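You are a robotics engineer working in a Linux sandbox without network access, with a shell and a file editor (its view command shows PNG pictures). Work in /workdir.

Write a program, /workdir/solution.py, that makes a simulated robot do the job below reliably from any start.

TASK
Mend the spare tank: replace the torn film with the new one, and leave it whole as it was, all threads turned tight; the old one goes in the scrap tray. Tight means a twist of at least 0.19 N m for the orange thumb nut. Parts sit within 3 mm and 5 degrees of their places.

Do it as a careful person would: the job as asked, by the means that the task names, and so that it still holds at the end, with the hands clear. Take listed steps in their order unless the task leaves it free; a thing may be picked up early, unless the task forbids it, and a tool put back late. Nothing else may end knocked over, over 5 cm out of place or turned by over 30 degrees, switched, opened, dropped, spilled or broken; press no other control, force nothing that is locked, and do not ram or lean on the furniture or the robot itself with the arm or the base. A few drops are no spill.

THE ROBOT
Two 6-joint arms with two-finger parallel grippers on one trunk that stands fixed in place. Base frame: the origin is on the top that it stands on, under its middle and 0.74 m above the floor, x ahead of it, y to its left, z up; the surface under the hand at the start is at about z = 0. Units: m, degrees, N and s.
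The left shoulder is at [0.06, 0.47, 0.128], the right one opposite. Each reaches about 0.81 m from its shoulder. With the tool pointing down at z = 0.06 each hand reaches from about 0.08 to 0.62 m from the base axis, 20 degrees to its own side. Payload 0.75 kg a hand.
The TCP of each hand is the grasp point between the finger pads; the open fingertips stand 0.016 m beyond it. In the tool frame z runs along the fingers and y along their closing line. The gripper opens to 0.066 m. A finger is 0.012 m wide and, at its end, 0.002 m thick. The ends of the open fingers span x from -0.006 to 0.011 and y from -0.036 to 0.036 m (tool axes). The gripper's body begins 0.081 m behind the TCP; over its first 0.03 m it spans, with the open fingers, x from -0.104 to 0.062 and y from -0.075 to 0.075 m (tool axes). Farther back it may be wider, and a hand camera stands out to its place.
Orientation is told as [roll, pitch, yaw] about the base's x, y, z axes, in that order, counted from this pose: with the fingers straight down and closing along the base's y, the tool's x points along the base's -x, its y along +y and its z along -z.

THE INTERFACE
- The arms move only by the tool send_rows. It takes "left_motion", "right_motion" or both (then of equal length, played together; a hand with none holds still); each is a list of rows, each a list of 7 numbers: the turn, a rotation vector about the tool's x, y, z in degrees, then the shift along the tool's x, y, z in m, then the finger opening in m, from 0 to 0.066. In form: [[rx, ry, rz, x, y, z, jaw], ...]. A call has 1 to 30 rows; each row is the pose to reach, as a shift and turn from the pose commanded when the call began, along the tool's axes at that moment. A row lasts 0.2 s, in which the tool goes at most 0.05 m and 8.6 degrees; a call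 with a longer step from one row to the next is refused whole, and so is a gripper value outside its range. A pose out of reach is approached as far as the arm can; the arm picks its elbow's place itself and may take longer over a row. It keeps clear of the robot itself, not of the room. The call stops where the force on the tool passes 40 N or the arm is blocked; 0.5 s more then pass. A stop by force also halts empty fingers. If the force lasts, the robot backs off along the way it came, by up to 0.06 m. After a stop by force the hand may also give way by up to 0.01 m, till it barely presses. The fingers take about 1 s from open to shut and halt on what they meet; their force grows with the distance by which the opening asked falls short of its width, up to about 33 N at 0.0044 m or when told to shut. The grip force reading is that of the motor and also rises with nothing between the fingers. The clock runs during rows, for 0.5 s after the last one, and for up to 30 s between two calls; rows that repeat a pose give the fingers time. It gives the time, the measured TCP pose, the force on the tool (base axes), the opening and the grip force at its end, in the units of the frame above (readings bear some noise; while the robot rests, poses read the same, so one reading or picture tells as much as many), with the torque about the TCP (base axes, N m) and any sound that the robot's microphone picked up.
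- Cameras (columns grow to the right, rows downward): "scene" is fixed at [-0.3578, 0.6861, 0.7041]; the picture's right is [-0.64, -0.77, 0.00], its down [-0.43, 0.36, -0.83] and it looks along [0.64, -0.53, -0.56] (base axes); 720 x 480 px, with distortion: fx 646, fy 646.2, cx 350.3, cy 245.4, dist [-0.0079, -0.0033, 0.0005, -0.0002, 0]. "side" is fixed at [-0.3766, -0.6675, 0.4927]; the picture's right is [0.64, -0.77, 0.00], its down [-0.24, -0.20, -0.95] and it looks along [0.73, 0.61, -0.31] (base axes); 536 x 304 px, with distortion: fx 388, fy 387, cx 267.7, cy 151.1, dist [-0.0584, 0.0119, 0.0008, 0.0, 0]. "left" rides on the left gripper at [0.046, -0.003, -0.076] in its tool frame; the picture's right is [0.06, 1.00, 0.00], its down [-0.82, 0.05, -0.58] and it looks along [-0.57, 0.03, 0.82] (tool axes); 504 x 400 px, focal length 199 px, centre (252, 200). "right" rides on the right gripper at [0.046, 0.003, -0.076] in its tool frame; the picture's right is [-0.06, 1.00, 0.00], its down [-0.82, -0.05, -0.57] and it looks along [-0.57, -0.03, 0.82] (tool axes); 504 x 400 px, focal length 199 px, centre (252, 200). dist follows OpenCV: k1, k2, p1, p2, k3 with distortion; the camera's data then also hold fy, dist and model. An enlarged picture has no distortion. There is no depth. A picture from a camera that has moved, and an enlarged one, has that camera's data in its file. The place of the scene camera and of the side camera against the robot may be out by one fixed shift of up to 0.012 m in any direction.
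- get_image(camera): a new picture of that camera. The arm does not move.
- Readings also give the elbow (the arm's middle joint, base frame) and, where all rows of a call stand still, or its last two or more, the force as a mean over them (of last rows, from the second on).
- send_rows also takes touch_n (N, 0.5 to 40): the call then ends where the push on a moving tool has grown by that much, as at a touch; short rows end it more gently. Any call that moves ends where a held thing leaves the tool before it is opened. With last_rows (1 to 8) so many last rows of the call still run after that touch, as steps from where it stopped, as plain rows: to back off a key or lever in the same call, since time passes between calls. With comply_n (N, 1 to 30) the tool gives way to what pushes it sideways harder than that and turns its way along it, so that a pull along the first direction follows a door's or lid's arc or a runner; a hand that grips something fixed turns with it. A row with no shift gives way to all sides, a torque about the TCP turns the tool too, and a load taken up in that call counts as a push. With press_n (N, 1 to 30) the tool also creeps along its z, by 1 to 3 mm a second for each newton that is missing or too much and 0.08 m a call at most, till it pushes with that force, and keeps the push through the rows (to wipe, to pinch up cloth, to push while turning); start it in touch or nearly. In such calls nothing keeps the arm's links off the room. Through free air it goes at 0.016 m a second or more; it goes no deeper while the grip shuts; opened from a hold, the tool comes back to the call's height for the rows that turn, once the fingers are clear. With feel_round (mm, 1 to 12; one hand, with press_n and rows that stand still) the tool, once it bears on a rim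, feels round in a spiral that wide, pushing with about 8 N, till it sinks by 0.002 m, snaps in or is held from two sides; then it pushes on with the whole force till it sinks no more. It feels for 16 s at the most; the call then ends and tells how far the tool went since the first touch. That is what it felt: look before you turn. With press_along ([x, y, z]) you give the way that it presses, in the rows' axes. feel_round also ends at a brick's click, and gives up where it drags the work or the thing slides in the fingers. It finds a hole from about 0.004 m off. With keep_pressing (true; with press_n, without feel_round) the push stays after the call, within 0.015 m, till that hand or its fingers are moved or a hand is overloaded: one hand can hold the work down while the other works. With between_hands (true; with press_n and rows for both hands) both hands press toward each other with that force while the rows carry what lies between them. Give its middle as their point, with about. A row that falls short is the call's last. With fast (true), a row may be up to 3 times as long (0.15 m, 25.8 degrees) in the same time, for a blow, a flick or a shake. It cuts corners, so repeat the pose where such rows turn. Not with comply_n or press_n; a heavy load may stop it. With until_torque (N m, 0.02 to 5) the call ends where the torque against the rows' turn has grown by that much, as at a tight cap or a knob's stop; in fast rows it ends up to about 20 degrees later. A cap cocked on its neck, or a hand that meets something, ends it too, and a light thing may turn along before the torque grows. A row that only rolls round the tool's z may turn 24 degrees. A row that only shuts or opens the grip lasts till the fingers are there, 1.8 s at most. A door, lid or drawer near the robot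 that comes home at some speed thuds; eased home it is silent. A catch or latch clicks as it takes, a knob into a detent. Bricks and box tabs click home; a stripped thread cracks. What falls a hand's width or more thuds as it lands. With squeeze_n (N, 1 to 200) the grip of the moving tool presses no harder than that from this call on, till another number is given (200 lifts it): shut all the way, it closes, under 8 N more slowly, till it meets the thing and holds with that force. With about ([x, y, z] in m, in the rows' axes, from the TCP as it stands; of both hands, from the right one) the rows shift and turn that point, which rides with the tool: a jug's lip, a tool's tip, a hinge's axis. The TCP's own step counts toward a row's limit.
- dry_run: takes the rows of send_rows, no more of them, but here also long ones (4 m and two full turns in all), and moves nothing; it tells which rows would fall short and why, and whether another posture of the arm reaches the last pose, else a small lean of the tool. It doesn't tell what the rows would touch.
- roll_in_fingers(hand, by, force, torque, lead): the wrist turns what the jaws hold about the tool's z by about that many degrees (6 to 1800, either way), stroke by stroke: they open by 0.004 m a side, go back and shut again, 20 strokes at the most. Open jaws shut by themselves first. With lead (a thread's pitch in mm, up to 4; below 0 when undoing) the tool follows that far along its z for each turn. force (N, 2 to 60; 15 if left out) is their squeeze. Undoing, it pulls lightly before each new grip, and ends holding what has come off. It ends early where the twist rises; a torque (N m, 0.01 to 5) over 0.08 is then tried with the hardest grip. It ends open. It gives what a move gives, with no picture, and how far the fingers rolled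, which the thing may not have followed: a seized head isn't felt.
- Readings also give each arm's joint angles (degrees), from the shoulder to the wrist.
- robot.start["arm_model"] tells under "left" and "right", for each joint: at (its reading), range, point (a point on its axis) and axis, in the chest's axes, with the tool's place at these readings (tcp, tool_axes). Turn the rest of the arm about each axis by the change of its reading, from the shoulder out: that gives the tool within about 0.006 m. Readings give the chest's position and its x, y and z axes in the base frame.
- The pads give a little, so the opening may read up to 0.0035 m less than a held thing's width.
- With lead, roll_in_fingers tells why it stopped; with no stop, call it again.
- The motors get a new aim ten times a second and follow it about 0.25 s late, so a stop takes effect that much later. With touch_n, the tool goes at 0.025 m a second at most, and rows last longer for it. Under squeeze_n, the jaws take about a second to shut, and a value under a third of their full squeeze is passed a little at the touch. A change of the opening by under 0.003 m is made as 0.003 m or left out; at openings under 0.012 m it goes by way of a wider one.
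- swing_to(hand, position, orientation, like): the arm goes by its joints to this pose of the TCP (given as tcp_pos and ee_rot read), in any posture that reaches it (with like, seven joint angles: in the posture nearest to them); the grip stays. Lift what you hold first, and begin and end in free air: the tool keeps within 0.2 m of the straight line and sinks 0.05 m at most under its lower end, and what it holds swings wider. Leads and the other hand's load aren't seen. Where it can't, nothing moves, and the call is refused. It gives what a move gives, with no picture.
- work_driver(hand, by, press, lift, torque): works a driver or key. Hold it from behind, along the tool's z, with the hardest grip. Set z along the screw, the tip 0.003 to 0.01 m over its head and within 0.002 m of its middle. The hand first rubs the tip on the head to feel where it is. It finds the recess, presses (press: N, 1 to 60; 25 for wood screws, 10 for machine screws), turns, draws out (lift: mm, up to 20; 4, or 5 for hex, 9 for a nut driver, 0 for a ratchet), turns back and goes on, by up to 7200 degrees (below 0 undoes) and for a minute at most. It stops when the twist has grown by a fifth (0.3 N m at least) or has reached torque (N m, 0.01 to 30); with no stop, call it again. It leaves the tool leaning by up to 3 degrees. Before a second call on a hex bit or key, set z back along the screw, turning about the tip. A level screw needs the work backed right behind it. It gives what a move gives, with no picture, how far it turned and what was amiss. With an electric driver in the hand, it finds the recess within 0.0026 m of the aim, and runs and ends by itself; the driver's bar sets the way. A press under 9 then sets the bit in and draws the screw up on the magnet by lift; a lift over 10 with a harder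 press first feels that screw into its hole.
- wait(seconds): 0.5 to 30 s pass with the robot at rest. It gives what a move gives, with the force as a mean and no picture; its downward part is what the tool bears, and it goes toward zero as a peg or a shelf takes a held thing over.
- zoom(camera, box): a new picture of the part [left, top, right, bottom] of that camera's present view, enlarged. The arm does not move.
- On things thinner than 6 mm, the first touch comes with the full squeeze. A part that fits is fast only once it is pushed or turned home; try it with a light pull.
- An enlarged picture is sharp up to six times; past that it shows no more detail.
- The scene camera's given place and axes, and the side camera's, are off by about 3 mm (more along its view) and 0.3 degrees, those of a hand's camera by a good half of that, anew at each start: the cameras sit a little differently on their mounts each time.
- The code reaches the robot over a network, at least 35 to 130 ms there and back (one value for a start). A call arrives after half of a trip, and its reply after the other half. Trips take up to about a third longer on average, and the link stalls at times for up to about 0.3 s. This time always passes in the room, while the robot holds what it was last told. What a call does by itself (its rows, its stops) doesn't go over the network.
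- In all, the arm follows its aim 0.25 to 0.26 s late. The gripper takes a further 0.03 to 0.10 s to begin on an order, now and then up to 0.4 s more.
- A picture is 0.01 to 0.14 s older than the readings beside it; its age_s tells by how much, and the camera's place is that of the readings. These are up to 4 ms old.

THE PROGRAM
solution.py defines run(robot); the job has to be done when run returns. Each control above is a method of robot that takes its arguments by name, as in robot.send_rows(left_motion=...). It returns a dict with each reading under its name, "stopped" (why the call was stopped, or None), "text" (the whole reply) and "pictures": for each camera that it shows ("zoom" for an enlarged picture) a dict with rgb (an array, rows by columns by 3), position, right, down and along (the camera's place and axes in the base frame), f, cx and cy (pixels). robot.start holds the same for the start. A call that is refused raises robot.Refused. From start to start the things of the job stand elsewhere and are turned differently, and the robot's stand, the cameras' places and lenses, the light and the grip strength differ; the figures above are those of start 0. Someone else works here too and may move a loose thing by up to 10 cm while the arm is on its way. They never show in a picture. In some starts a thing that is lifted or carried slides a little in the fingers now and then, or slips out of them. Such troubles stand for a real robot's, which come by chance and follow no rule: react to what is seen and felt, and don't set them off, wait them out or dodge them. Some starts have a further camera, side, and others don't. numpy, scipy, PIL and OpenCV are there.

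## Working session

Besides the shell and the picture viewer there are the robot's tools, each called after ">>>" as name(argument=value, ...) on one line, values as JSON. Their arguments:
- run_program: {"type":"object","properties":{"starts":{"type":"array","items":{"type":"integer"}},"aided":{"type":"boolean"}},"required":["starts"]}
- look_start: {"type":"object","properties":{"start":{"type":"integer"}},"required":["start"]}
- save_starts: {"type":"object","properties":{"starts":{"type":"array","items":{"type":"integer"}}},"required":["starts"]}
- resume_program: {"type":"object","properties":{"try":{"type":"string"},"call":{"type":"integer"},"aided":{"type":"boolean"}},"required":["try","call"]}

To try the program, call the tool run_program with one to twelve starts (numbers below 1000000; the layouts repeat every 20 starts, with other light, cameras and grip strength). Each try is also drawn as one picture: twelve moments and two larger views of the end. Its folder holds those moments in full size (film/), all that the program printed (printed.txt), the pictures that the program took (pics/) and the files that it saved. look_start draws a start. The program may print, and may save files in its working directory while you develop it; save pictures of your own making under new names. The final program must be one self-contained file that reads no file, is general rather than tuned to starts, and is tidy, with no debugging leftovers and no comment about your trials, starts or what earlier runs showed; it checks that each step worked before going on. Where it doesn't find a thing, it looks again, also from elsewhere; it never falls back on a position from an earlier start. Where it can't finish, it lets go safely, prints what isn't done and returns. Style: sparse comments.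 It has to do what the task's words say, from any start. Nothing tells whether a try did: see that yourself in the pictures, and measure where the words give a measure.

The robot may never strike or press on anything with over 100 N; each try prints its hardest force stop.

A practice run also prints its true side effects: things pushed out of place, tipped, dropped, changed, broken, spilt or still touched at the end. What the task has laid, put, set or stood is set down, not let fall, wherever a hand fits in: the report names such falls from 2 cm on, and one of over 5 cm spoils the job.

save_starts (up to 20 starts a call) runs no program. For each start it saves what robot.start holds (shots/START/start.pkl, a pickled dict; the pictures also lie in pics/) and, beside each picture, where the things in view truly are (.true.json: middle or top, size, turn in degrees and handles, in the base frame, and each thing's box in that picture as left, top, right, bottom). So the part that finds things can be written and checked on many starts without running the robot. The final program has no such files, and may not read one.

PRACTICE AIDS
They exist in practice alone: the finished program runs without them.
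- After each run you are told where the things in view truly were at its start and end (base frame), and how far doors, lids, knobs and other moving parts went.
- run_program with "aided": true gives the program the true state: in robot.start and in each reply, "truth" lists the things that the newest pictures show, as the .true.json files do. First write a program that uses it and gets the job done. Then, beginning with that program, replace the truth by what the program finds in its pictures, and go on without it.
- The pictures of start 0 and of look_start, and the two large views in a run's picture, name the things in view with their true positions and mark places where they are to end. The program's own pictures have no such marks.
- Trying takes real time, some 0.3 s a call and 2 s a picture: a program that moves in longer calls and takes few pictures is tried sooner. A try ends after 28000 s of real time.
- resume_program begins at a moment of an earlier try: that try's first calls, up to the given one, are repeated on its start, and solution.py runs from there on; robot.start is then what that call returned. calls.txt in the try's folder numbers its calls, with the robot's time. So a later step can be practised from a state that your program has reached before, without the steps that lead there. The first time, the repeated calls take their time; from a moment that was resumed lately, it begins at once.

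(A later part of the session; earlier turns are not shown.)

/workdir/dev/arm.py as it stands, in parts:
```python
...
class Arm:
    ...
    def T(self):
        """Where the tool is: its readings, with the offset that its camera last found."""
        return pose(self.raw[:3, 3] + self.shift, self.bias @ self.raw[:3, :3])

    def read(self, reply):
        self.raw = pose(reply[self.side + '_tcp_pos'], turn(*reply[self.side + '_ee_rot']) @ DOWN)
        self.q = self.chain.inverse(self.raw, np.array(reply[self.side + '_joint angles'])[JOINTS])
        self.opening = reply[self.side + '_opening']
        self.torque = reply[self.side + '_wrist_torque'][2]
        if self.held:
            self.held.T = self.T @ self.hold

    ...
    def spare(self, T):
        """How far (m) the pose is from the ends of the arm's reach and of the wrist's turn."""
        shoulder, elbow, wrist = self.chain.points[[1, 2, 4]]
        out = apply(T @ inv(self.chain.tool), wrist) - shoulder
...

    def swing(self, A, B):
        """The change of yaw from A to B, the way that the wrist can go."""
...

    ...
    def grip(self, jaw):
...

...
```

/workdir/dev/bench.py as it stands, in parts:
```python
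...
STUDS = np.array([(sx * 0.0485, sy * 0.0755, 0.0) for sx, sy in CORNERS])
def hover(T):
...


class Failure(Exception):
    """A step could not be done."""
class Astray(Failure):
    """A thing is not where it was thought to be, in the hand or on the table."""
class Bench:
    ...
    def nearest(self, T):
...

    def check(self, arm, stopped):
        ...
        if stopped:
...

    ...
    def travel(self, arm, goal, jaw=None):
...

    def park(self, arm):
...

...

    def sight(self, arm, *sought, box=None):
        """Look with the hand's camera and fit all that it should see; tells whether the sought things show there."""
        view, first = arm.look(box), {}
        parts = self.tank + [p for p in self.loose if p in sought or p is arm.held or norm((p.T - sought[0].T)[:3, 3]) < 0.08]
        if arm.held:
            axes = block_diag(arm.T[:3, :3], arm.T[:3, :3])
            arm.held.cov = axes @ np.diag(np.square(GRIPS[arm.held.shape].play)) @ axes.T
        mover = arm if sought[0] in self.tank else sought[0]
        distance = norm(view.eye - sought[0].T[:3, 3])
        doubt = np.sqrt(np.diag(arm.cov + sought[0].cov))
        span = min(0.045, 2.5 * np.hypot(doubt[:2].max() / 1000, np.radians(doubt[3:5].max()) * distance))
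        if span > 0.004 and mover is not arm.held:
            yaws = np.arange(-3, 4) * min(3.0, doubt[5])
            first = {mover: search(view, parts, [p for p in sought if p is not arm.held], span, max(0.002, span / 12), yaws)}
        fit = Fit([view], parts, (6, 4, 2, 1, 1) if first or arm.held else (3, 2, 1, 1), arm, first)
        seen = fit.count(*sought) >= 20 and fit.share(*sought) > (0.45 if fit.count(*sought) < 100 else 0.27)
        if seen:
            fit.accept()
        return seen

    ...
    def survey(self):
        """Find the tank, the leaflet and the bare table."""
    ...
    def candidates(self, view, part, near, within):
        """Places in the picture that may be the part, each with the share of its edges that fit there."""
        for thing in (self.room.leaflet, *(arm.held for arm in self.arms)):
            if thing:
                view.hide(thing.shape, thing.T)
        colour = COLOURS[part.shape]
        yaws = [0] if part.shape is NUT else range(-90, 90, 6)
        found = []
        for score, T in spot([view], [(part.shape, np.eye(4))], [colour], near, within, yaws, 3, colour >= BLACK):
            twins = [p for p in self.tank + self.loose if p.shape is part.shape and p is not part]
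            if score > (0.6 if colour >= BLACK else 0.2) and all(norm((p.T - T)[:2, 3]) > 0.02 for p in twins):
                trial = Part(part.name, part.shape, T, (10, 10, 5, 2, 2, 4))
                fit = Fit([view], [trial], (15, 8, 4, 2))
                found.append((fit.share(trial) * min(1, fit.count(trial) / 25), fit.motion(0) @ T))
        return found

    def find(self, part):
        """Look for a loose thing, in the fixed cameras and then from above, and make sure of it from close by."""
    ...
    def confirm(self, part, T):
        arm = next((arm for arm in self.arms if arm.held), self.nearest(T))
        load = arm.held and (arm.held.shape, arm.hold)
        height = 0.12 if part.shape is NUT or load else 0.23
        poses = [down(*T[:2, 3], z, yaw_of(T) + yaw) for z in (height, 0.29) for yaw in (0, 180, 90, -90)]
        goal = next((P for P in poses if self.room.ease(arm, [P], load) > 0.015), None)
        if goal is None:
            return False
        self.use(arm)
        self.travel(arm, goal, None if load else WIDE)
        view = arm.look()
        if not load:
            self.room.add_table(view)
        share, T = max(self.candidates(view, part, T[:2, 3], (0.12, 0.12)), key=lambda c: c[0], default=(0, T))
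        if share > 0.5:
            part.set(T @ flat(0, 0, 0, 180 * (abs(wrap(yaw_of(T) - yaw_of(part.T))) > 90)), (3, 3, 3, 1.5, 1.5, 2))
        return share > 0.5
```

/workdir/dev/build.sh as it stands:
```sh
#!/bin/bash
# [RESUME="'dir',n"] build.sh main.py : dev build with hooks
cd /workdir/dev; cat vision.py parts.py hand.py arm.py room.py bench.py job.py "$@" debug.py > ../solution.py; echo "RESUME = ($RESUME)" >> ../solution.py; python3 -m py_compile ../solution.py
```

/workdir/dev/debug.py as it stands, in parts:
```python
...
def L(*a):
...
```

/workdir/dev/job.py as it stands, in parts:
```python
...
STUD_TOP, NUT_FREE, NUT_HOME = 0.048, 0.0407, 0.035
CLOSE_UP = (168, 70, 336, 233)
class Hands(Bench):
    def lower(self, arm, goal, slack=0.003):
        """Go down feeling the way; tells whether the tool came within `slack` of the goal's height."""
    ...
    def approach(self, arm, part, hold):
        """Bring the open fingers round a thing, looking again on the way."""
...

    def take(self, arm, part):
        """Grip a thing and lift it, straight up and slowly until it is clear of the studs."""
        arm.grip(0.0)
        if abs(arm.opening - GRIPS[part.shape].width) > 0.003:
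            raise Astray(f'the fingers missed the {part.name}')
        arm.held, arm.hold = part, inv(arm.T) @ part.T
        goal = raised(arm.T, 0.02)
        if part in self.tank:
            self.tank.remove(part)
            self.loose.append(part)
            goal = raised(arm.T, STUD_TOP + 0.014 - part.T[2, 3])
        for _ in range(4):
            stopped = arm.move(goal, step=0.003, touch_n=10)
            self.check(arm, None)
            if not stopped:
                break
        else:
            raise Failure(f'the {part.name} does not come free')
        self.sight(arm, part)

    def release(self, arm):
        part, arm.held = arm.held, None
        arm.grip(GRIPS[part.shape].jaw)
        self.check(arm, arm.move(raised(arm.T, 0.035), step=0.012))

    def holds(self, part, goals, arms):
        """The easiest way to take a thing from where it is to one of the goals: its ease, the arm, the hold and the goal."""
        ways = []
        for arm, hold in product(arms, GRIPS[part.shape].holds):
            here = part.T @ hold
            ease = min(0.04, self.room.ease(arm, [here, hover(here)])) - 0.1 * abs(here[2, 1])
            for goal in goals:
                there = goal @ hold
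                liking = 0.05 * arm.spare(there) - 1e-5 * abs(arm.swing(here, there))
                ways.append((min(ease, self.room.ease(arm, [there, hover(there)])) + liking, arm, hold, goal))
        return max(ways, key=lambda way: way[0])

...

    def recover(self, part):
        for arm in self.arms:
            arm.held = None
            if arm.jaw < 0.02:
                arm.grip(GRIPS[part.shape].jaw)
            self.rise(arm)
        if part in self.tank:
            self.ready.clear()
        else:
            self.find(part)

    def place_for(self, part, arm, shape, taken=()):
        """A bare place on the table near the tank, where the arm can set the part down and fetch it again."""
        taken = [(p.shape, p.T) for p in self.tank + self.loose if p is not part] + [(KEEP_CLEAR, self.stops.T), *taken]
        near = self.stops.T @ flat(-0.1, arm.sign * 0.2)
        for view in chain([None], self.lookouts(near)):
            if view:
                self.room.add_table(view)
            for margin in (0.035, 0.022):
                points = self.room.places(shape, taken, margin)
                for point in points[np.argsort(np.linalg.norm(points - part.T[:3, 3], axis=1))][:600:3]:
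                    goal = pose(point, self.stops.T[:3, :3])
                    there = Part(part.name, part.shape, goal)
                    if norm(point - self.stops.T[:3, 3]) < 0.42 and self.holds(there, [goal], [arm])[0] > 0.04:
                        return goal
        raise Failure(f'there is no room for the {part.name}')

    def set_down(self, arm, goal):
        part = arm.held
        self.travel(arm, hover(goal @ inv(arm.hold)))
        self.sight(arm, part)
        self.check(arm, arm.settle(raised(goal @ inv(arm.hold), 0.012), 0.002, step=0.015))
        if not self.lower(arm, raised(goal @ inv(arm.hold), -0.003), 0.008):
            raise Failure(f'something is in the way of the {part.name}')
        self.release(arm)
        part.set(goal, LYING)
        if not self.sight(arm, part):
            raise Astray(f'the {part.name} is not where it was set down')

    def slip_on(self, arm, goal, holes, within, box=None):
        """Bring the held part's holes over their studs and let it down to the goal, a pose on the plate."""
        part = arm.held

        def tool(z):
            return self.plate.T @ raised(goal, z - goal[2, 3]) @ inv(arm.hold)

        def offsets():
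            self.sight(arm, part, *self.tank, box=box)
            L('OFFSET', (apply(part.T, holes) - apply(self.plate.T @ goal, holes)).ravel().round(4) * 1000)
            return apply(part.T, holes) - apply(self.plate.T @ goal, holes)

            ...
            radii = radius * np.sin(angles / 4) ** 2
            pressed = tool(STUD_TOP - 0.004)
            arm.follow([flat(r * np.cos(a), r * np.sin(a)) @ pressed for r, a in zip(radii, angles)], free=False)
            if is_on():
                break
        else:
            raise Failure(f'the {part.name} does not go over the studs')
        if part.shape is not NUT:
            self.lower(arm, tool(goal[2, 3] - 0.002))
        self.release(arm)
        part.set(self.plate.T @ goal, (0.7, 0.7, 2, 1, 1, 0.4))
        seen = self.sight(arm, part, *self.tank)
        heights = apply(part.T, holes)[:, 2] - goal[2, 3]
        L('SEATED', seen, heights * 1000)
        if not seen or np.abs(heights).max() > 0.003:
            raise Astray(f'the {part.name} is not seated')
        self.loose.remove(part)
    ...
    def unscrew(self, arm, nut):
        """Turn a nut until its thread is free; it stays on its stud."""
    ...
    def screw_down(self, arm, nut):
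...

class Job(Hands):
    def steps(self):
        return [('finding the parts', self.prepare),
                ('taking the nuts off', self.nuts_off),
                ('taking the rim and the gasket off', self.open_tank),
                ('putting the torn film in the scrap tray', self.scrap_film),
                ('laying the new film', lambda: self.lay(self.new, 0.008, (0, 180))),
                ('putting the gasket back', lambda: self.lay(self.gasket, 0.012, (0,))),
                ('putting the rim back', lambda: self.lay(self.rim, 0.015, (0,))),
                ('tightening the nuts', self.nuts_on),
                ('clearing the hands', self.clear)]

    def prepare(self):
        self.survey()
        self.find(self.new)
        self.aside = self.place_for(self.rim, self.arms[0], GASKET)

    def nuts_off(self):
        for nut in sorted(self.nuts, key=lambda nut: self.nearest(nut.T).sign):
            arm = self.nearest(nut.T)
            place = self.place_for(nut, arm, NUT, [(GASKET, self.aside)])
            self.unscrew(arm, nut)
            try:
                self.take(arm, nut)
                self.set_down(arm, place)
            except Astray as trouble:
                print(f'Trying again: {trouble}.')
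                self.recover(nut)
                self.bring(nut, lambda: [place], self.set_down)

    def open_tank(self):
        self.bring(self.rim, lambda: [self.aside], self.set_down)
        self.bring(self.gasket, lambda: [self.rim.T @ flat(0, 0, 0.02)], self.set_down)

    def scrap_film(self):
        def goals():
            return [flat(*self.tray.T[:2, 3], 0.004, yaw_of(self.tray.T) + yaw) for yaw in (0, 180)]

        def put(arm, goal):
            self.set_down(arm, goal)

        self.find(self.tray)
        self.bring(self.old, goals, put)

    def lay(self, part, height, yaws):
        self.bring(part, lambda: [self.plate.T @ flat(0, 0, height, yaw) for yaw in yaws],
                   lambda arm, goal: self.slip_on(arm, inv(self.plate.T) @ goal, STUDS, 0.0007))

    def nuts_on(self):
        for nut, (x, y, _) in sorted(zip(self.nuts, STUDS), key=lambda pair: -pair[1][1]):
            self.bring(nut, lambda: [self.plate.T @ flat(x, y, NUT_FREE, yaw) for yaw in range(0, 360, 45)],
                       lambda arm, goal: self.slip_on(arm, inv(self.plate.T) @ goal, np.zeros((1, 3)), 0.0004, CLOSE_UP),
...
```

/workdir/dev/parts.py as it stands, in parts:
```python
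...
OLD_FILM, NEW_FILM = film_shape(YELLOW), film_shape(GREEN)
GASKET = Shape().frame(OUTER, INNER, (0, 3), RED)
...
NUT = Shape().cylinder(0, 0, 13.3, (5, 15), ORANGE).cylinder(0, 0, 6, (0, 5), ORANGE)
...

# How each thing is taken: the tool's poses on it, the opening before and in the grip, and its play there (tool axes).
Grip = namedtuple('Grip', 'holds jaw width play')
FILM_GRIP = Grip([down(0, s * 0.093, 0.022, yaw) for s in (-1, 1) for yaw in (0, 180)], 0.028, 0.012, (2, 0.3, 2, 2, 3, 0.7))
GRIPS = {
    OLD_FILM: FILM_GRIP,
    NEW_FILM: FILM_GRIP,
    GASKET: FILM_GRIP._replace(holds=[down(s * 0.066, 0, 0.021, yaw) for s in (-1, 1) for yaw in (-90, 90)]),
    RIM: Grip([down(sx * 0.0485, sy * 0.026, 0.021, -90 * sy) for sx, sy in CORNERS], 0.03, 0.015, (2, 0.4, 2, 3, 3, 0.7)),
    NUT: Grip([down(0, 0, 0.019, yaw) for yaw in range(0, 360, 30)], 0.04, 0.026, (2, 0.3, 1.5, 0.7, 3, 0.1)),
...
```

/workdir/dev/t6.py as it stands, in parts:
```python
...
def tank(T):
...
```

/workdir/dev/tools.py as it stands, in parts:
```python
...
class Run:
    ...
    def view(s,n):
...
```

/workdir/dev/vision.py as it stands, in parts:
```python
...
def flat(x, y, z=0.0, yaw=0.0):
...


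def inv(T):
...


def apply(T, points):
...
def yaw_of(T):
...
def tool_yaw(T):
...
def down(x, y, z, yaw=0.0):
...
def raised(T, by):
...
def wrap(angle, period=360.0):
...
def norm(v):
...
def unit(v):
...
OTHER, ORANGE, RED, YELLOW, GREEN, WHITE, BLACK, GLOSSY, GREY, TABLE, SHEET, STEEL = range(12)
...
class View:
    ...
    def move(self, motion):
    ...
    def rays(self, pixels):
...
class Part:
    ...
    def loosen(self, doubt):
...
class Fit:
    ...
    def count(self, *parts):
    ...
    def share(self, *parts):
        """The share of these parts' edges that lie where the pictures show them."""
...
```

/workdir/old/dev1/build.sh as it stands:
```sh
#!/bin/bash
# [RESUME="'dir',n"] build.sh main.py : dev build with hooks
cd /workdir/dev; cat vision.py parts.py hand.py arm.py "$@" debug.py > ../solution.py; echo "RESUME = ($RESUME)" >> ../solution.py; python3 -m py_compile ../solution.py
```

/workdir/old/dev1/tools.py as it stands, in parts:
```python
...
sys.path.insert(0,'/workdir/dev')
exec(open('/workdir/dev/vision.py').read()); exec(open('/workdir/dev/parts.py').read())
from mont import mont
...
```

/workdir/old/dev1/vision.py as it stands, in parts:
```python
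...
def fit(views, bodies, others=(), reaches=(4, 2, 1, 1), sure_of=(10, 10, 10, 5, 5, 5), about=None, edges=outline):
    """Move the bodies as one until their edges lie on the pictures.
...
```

View /tmp/a.jpg

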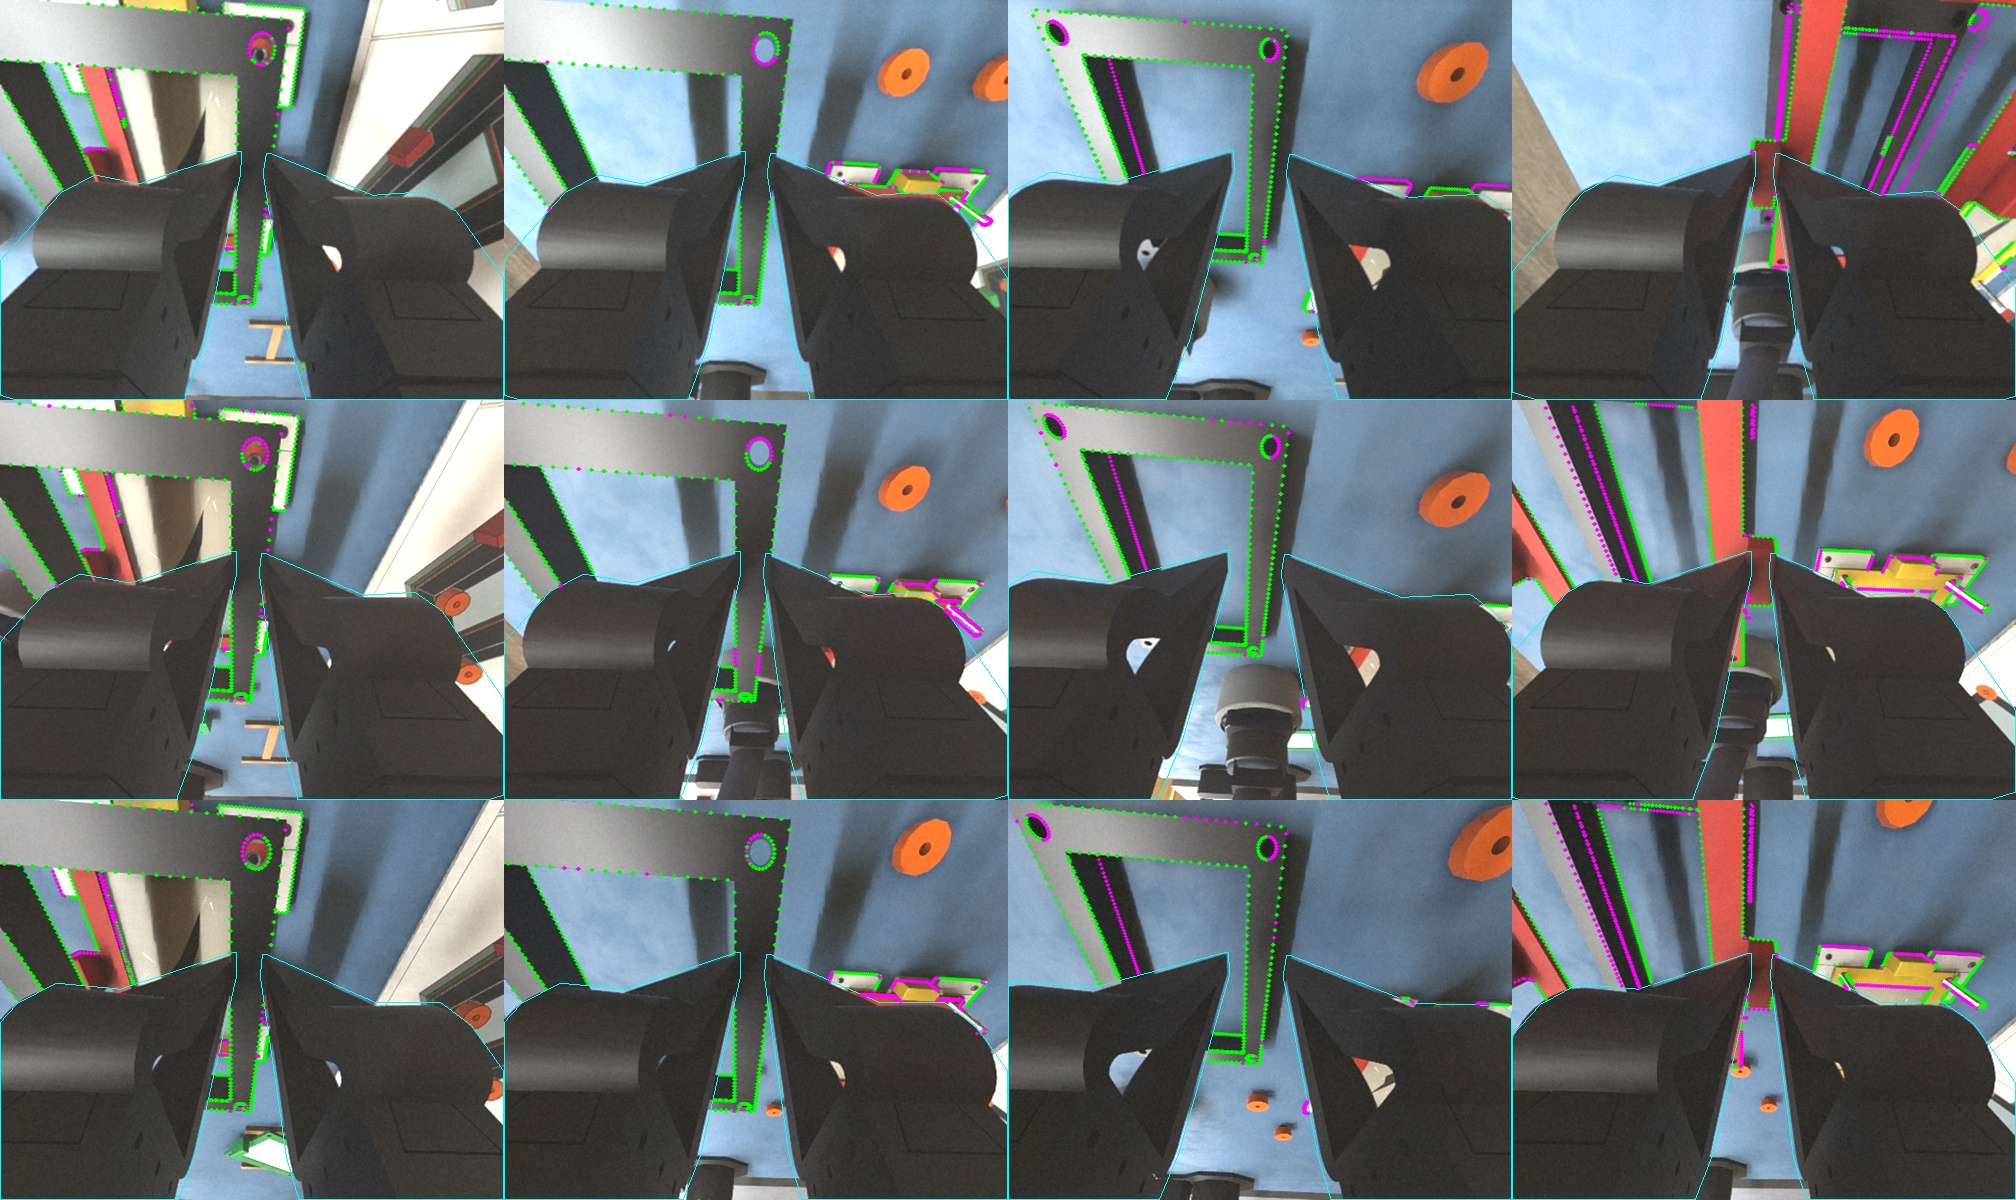

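```bash
cd /workdir; python3 - <<'EOF'
p='/workdir/dev/job.py'; s=open(p).read()
def rep(a,b):
    global s
    assert s.count(a)==1,(s.count(a),a)
    s=s.replace(a,b)
a=s.index("    def take(self"); b=s.index("    def release(self")
s=s[:a]+'''    def slide(self, arm, height):
        """Move the held part along the studs to a height; the thick rim jams unless it is levelled on the way."""
        part = arm.held
        stride = 0.008 if part is self.rim else 0.06
        at = inv(self.plate.T) @ part.T
        line = flat(*at[:2, 3], 0, yaw_of(at)) if part.shape is NUT else flat(0, 0, 0, 180 * round(yaw_of(at) / 180))
        for _ in range(12):
            z = np.clip(height, part.T[2, 3] - stride, part.T[2, 3] + stride)
            arm.move(self.plate.T @ raised(line, z) @ inv(arm.hold), step=0.003, touch_n=8)
            self.check(arm, None)
            self.sight(arm, part, *self.tank)
            if abs(part.T[2, 3] - height) < 0.003:
                return
        raise Failure(f'the {part.name} sticks on the studs')

    def take(self, arm, part):
        arm.grip(0.0)
        if abs(arm.opening - GRIPS[part.shape].width) > 0.003:
            raise Astray(f'the fingers missed the {part.name}')
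        arm.held, arm.hold = part, inv(arm.T) @ part.T
        if part in self.tank:
            self.tank.remove(part)
            self.loose.append(part)
            self.slide(arm, STUD_TOP + 0.009)
        else:
            self.check(arm, arm.move(raised(arm.T, 0.02), step=0.004))
            self.sight(arm, part)

'''+s[b:]
a=s.index("    def holds(self"); b=s.index("    def recover(self")
s=s[:a]+'''    def easiest(self, part, goals, arms, holds=None):
        """The easiest way to take a thing from where it is to one of the goals: its ease, the arm, the hold and the goal."""
        ways = []
        for arm, hold in product(arms, holds or GRIPS[part.shape].holds):
            here = part.T @ hold
            ease = min(0.04, self.room.ease(arm, [here, hover(here)])) - 0.1 * abs(here[2, 1])
            for goal in goals:
                there = goal @ hold
                liking = 0.02 * arm.spare(there) - 1e-5 * abs(arm.swing(here, there))
                ways.append((min(ease, self.room.ease(arm, [there, hover(there)])) + liking, arm, hold, goal))
        return max(ways, key=lambda way: way[0])

    def bring(self, part, base, goal, put, arms=None):
        """Take a thing to a pose on the base (None for the table), fetching it again whenever it gets away."""
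        def goals():
            return [(base.T if base else np.eye(4)) @ goal @ flat(0, 0, 0, yaw) for yaw in SYMMETRY.get(part.shape, [0])]

        for _ in range(6):
            try:
                ease, arm, hold, _ = self.easiest(part, goals(), arms or self.arms)
                if ease < 0:
                    raise Failure(f'the {part.name} is out of reach')
                if part.shape is NUT and part in self.tank:
                    self.unscrew(arm, part)
                else:
                    self.approach(arm, part, hold)
                self.take(arm, part)
                best = self.easiest(part, goals(), [arm], [inv(arm.hold)])[3]
                return put(arm, base, inv(base.T) @ best if base else best)
            except Astray as trouble:
                print(f'Trying again: {trouble}.')
                self.recover(part)
        raise Failure(f'the {part.name} keeps getting away')

'''+s[b:]
rep("self.holds(there, [goal], [arm])[0] > 0.04","self.easiest(there, [goal], [arm])[0] > 0.04")
rep('''    def set_down(self, arm, goal):
        part = arm.held
        self.travel''','''    def set_down(self, arm, base, goal):
        part = arm.held
        if base:
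            self.travel(arm, raised(hover(base.T @ goal @ inv(arm.hold)), 0.02) @ flat(0.05, 0))
            base.loosen((8, 8, 0, 0, 0, 3))
            if not self.sight(arm, base, least=0.65):
                self.find(base)
            goal = flat(*base.T[:2, 3], 0, yaw_of(base.T)) @ goal
        self.travel''')
rep('''    def slip_on(self, arm, goal, holes, within, box=None):
        """Bring the held part's holes over their studs and let it down to the goal, a pose on the plate."""
        part = arm.held
''','''    def slip_on(self, arm, plate, goal):
        """Bring the held part's holes over their studs and let it down to the goal, a pose on the plate."""
        part = arm.held
        holes, within, box = (np.zeros((1, 3)), 0.0004, CLOSE_UP) if part.shape is NUT else (STUDS, 0.0007, None)
''')
rep('''            self.lower(arm, tool(goal[2, 3] - 0.002))''','''            self.slide(arm, goal[2, 3] + 0.001)
            self.lower(arm, tool(goal[2, 3] - 0.001))''')
a=s.index("class Job(")
s=s[:a]+'''class Job(Hands):
    def steps(self):
        return [('finding the parts', self.prepare),
                ('taking the nuts off', self.nuts_off),
                ('taking the rim off', lambda: self.bring(self.rim, None, self.aside, self.set_down)),
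                ('taking the gasket off', lambda: self.bring(self.gasket, self.rim, flat(0, 0, 0.02), self.set_down)),
                ('putting the torn film in the scrap tray', self.scrap_film),
                ('laying the new film', lambda: self.bring(self.new, self.plate, flat(0, 0, 0.008), self.slip_on)),
                ('putting the gasket back', lambda: self.bring(self.gasket, self.plate, flat(0, 0, 0.012), self.slip_on)),
                ('putting the rim back', lambda: self.bring(self.rim, self.plate, flat(0, 0, 0.015), self.slip_on)),
                ('tightening the nuts', self.nuts_on),
                ('clearing the hands', self.clear)]

    def prepare(self):
        self.survey()
        self.find(self.new)
        self.aside = self.place_for(self.rim, self.arms[0], GASKET)

    def nuts_off(self):
        for nut in sorted(self.nuts, key=lambda nut: self.nearest(nut.T).sign):
            arm = self.nearest(nut.T)
            self.bring(nut, None, self.place_for(nut, arm, NUT, [(GASKET, self.aside)]), self.set_down, [arm])

    def scrap_film(self):
        self.find(self.tray)
        self.bring(self.old, self.tray, flat(0, 0, 0.004), self.set_down)

    def nuts_on(self):
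        for nut, (x, y, _) in sorted(zip(self.nuts, STUDS), key=lambda pair: -pair[1][1]):
            arm = self.nearest(self.plate.T @ flat(x, y))
            self.bring(nut, self.plate, flat(x, y, NUT_FREE), self.slip_on, [arm])
            self.screw_down(arm, nut)

    def clear(self):
        for arm in self.arms:
            self.park(arm)


def run(robot):
    job = Job(robot)
    for name, step in job.steps():
        L('STEP', name)
        step()
'''
open(p,'w').write(s)
p='/workdir/dev/parts.py'; s=open(p).read()
rep('''
# How each thing is taken''','''SYMMETRY = {OLD_FILM: (0, 180), NEW_FILM: (0, 180), NUT: range(0, 360, 45)}

# How each thing is taken''')
open(p,'w').write(s)
p='/workdir/dev/bench.py'; s=open(p).read()
rep("def sight(self, arm, *sought, box=None):","def sight(self, arm, *sought, box=None, least=None):")
rep("fit.share(*sought) > (0.45 if fit.count(*sought) < 100 else 0.27)","fit.share(*sought) > (least or (0.45 if fit.count(*sought) < 100 else 0.33))")
rep('''            if score > (0.6 if colour >= BLACK else 0.2) and all(norm((p.T - T)[:2, 3]) > 0.02 for p in twins):''','''            rays = [unit(apply(P, (0, 0, 0.012)) - view.eye) for P in [T] + [p.T for p in twins]]
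            if score > 0.2 and all(norm(ray - rays[0]) * norm(T[:3, 3] - view.eye) > 0.018 for ray in rays[1:]):''')
rep('''        poses = [down(*T[:2, 3], z, yaw_of(T) + yaw) for z in (height, 0.29) for yaw in (0, 180, 90, -90)]
''','''        yaws = sorted(yaw_of(T) + np.array([0, 180, 90, -90]), key=lambda yaw: abs(wrap(yaw - tool_yaw(arm.T))))
        poses = [down(*T[:2, 3], z, yaw) @ flat(0.04 * bool(load), 0) for z in (height, 0.29) for yaw in yaws]
''')
open(p,'w').write(s)
EOF
dev/build.sh
```

```text
(no output)
```

>>> run_program(starts=[40,46,53,59], aided=true)

```text
start 40: the program ran to its end; ended at 539 s after 243 calls; force stops 0; side effects: vr torn is still touched; picture: runs/016_start40/film.png
truly, at the start (base frame, m): new film middle [0.47, -0.322, 0.01], turned 95.0 degrees; red gasket middle [0.24, 0.06, 0.021], turned -90.0 degrees; black tank rim middle [0.24, 0.06, 0.025], turned -90.0 degrees; orange thumb nut middle [0.191, 0.136, 0.042], turned -90.0 degrees; orange thumb nut middle [0.192, -0.015, 0.042], turned -90.0 degrees; orange thumb nut middle [0.288, 0.136, 0.042], turned -90.0 degrees; orange thumb nut middle [0.289, -0.015, 0.042], turned -90.0 degrees; torn film middle [0.24, 0.06, 0.018], turned -90.0 degrees; scrap top [0.365, 0.43, 0.004], turned -90.0 degrees; leaflet middle [0.449, 0.053, 0.133], turned -87.0 degrees; steel bottom plate middle [0.24, 0.06, 0.024], turned -90.0 degrees; scrap tray middle [0.365, 0.43, 0.015], turned -90.0 degrees; wooden rest middle [0.35, -0.28, 0.004], turned -90.0 degrees
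truly, at the end (base frame, m): new film middle [0.47, -0.322, 0.01], turned 95.0 degrees; red gasket middle [0.051, 0.159, 0.029], turned -89.0 degrees; black tank rim middle [0.049, 0.159, 0.01], turned -89.0 degrees; orange thumb nut middle [0.194, 0.233, 0.008], turned -54.0 degrees; orange thumb nut middle [0.193, -0.113, 0.008], turned -34.0 degrees; orange thumb nut middle [0.265, 0.232, 0.008], turned 30.0 degrees; orange thumb nut middle [0.289, -0.113, 0.008], turned -5.0 degrees; torn film middle [0.372, 0.436, 0.108], turned -90.0 degrees; scrap top [0.365, 0.43, 0.004], turned -90.0 degrees; scrap tray middle [0.365, 0.43, 0.015], turned -90.0 degrees; wooden rest middle [0.35, -0.28, 0.004], turned -90.0 degrees
<run_path>.Failure: the tray was not found

start 46: the program ran to its end; ended at 595 s after 267 calls; force stops 0; side effects: none; picture: runs/016_start46/film.png
truly, at the start (base frame, m): new film middle [0.049, -0.204, 0.01], turned 10.0 degrees; red gasket middle [0.14, 0.06, 0.021], turned -90.0 degrees; black tank rim middle [0.14, 0.06, 0.025], turned -90.0 degrees; orange thumb nut middle [0.091, 0.136, 0.042], turned -90.0 degrees; orange thumb nut middle [0.091, -0.015, 0.042], turned -90.0 degrees; orange thumb nut middle [0.188, 0.136, 0.042], turned -90.0 degrees; orange thumb nut middle [0.188, -0.015, 0.042], turned -90.0 degrees; torn film middle [0.14, 0.06, 0.018], turned -90.0 degrees; scrap top [0.265, 0.43, 0.004], turned -90.0 degrees; leaflet middle [0.393, 0.063, 0.133], turned -93.0 degrees; scrap tray middle [0.265, 0.43, 0.015], turned -90.0 degrees; steel bottom plate middle [0.14, 0.06, 0.024], turned -90.0 degrees; wooden rest middle [0.25, -0.28, 0.004], turned -90.0 degrees
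truly, at the end (base frame, m): new film middle [0.049, -0.204, 0.01], turned 10.0 degrees; red gasket middle [-0.057, 0.176, 0.029], turned -91.0 degrees; black tank rim middle [-0.056, 0.174, 0.01], turned -90.0 degrees; orange thumb nut middle [0.092, 0.233, 0.008], turned -41.0 degrees; orange thumb nut middle [0.19, -0.114, 0.008], turned -104.0 degrees; orange thumb nut middle [0.188, 0.232, 0.008], turned -46.0 degrees; orange thumb nut middle [0.314, -0.266, 0.008], turned -83.0 degrees; torn film middle [0.14, 0.061, 0.018], turned -90.0 degrees; scrap top [0.265, 0.43, 0.004], turned -90.0 degrees; wooden rest middle [0.25, -0.28, 0.004], turned -90.0 degrees; scrap tray middle [0.265, 0.43, 0.015], turned -90.0 degrees; leaflet middle [0.393, 0.063, 0.133], turned -93.0 degrees
<run_path>.Failure: the tray was not found

start 53: the program ran to its end; ended at 562 s after 242 calls; force stops 0; side effects: none; picture: runs/016_start53/film.png
truly, at the start (base frame, m): new film middle [0.418, -0.237, 0.018], turned 143.0 degrees; red gasket middle [0.29, 0.11, 0.021], turned -90.0 degrees; black tank rim middle [0.29, 0.11, 0.025], turned -90.0 degrees; orange thumb nut middle [0.241, 0.186, 0.042], turned -90.0 degrees; orange thumb nut middle [0.241, 0.035, 0.042], turned -90.0 degrees; orange thumb nut middle [0.338, 0.186, 0.042], turned -90.0 degrees; orange thumb nut middle [0.338, 0.035, 0.042], turned -90.0 degrees; torn film middle [0.29, 0.11, 0.018], turned -90.0 degrees; scrap top [0.415, 0.48, 0.004], turned -90.0 degrees; steel bottom plate middle [0.29, 0.11, 0.024], turned -90.0 degrees; leaflet middle [0.55, 0.111, 0.133], turned -92.0 degrees; wooden rest middle [0.4, -0.23, 0.004], turned -90.0 degrees; scrap tray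 middle [0.415, 0.48, 0.015], turned -90.0 degrees
truly, at the end (base frame, m): new film middle [0.418, -0.237, 0.018], turned 143.0 degrees; red gasket middle [0.09, 0.225, 0.029], turned -91.0 degrees; black tank rim middle [0.09, 0.221, 0.01], turned -91.0 degrees; orange thumb nut middle [0.242, 0.301, 0.008], turned -32.0 degrees; orange thumb nut middle [0.147, 0.039, 0.008], turned -55.0 degrees; orange thumb nut middle [0.335, 0.3, 0.008], turned 15.0 degrees; orange thumb nut middle [0.185, -0.06, 0.008], turned -118.0 degrees; torn film middle [0.291, 0.111, 0.018], turned -90.0 degrees; scrap top [0.415, 0.48, 0.004], turned -90.0 degrees; wooden rest middle [0.4, -0.23, 0.004], turned -90.0 degrees; scrap tray middle [0.415, 0.48, 0.015], turned -90.0 degrees
Refused: row 1 steps farther than a row can; nothing moved

start 59: the program ran to its end; ended at 741 s after 395 calls; force stops 0; side effects: vr wall is still touched; picture: runs/016_start59/film.png
truly, at the start (base frame, m): new film middle [0.252, -0.32, 0.01], turned -46.0 degrees; red gasket middle [0.34, 0.01, 0.021], turned -90.0 degrees; black tank rim middle [0.34, 0.01, 0.025], turned -90.0 degrees; orange thumb nut middle [0.291, 0.086, 0.042], turned -90.0 degrees; orange thumb nut middle [0.291, -0.065, 0.042], turned -90.0 degrees; orange thumb nut middle [0.388, 0.086, 0.042], turned -90.0 degrees; orange thumb nut middle [0.388, -0.065, 0.042], turned -90.0 degrees; torn film middle [0.34, 0.01, 0.018], turned -90.0 degrees; scrap top [0.465, 0.38, 0.004], turned -90.0 degrees; steel bottom plate middle [0.34, 0.01, 0.024], turned -90.0 degrees; wooden rest middle [0.45, -0.33, 0.004], turned -90.0 degrees; leaflet middle [0.602, 0.01, 0.133], turned -92.0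 degrees; scrap tray middle [0.465, 0.38, 0.015], turned -90.0 degrees
truly, at the end (base frame, m): new film middle [0.34, 0.011, 0.018], turned -90.0 degrees; red gasket middle [0.339, 0.01, 0.021], turned -90.0 degrees; black tank rim middle [0.351, -0.09, 0.056], turned -88.0 degrees; orange thumb nut middle [0.194, 0.082, 0.008], turned -44.0 degrees; orange thumb nut middle [0.193, -0.067, 0.008], turned 16.0 degrees; orange thumb nut middle [0.393, 0.185, 0.008], turned 23.0 degrees; orange thumb nut middle [0.386, -0.167, 0.008], turned -17.0 degrees; torn film middle [0.468, 0.408, 0.014], turned -91.0 degrees; scrap top [0.465, 0.389, 0.004], turned -90.0 degrees; steel bottom plate middle [0.34, 0.01, 0.024], turned -90.0 degrees; leaflet middle [0.602, 0.01, 0.133], turned -92.0 degrees; wooden rest middle [0.45, -0.33, 0.004], turned -90.0 degrees
Refused: row 1 steps farther than a row can; nothing moved
```

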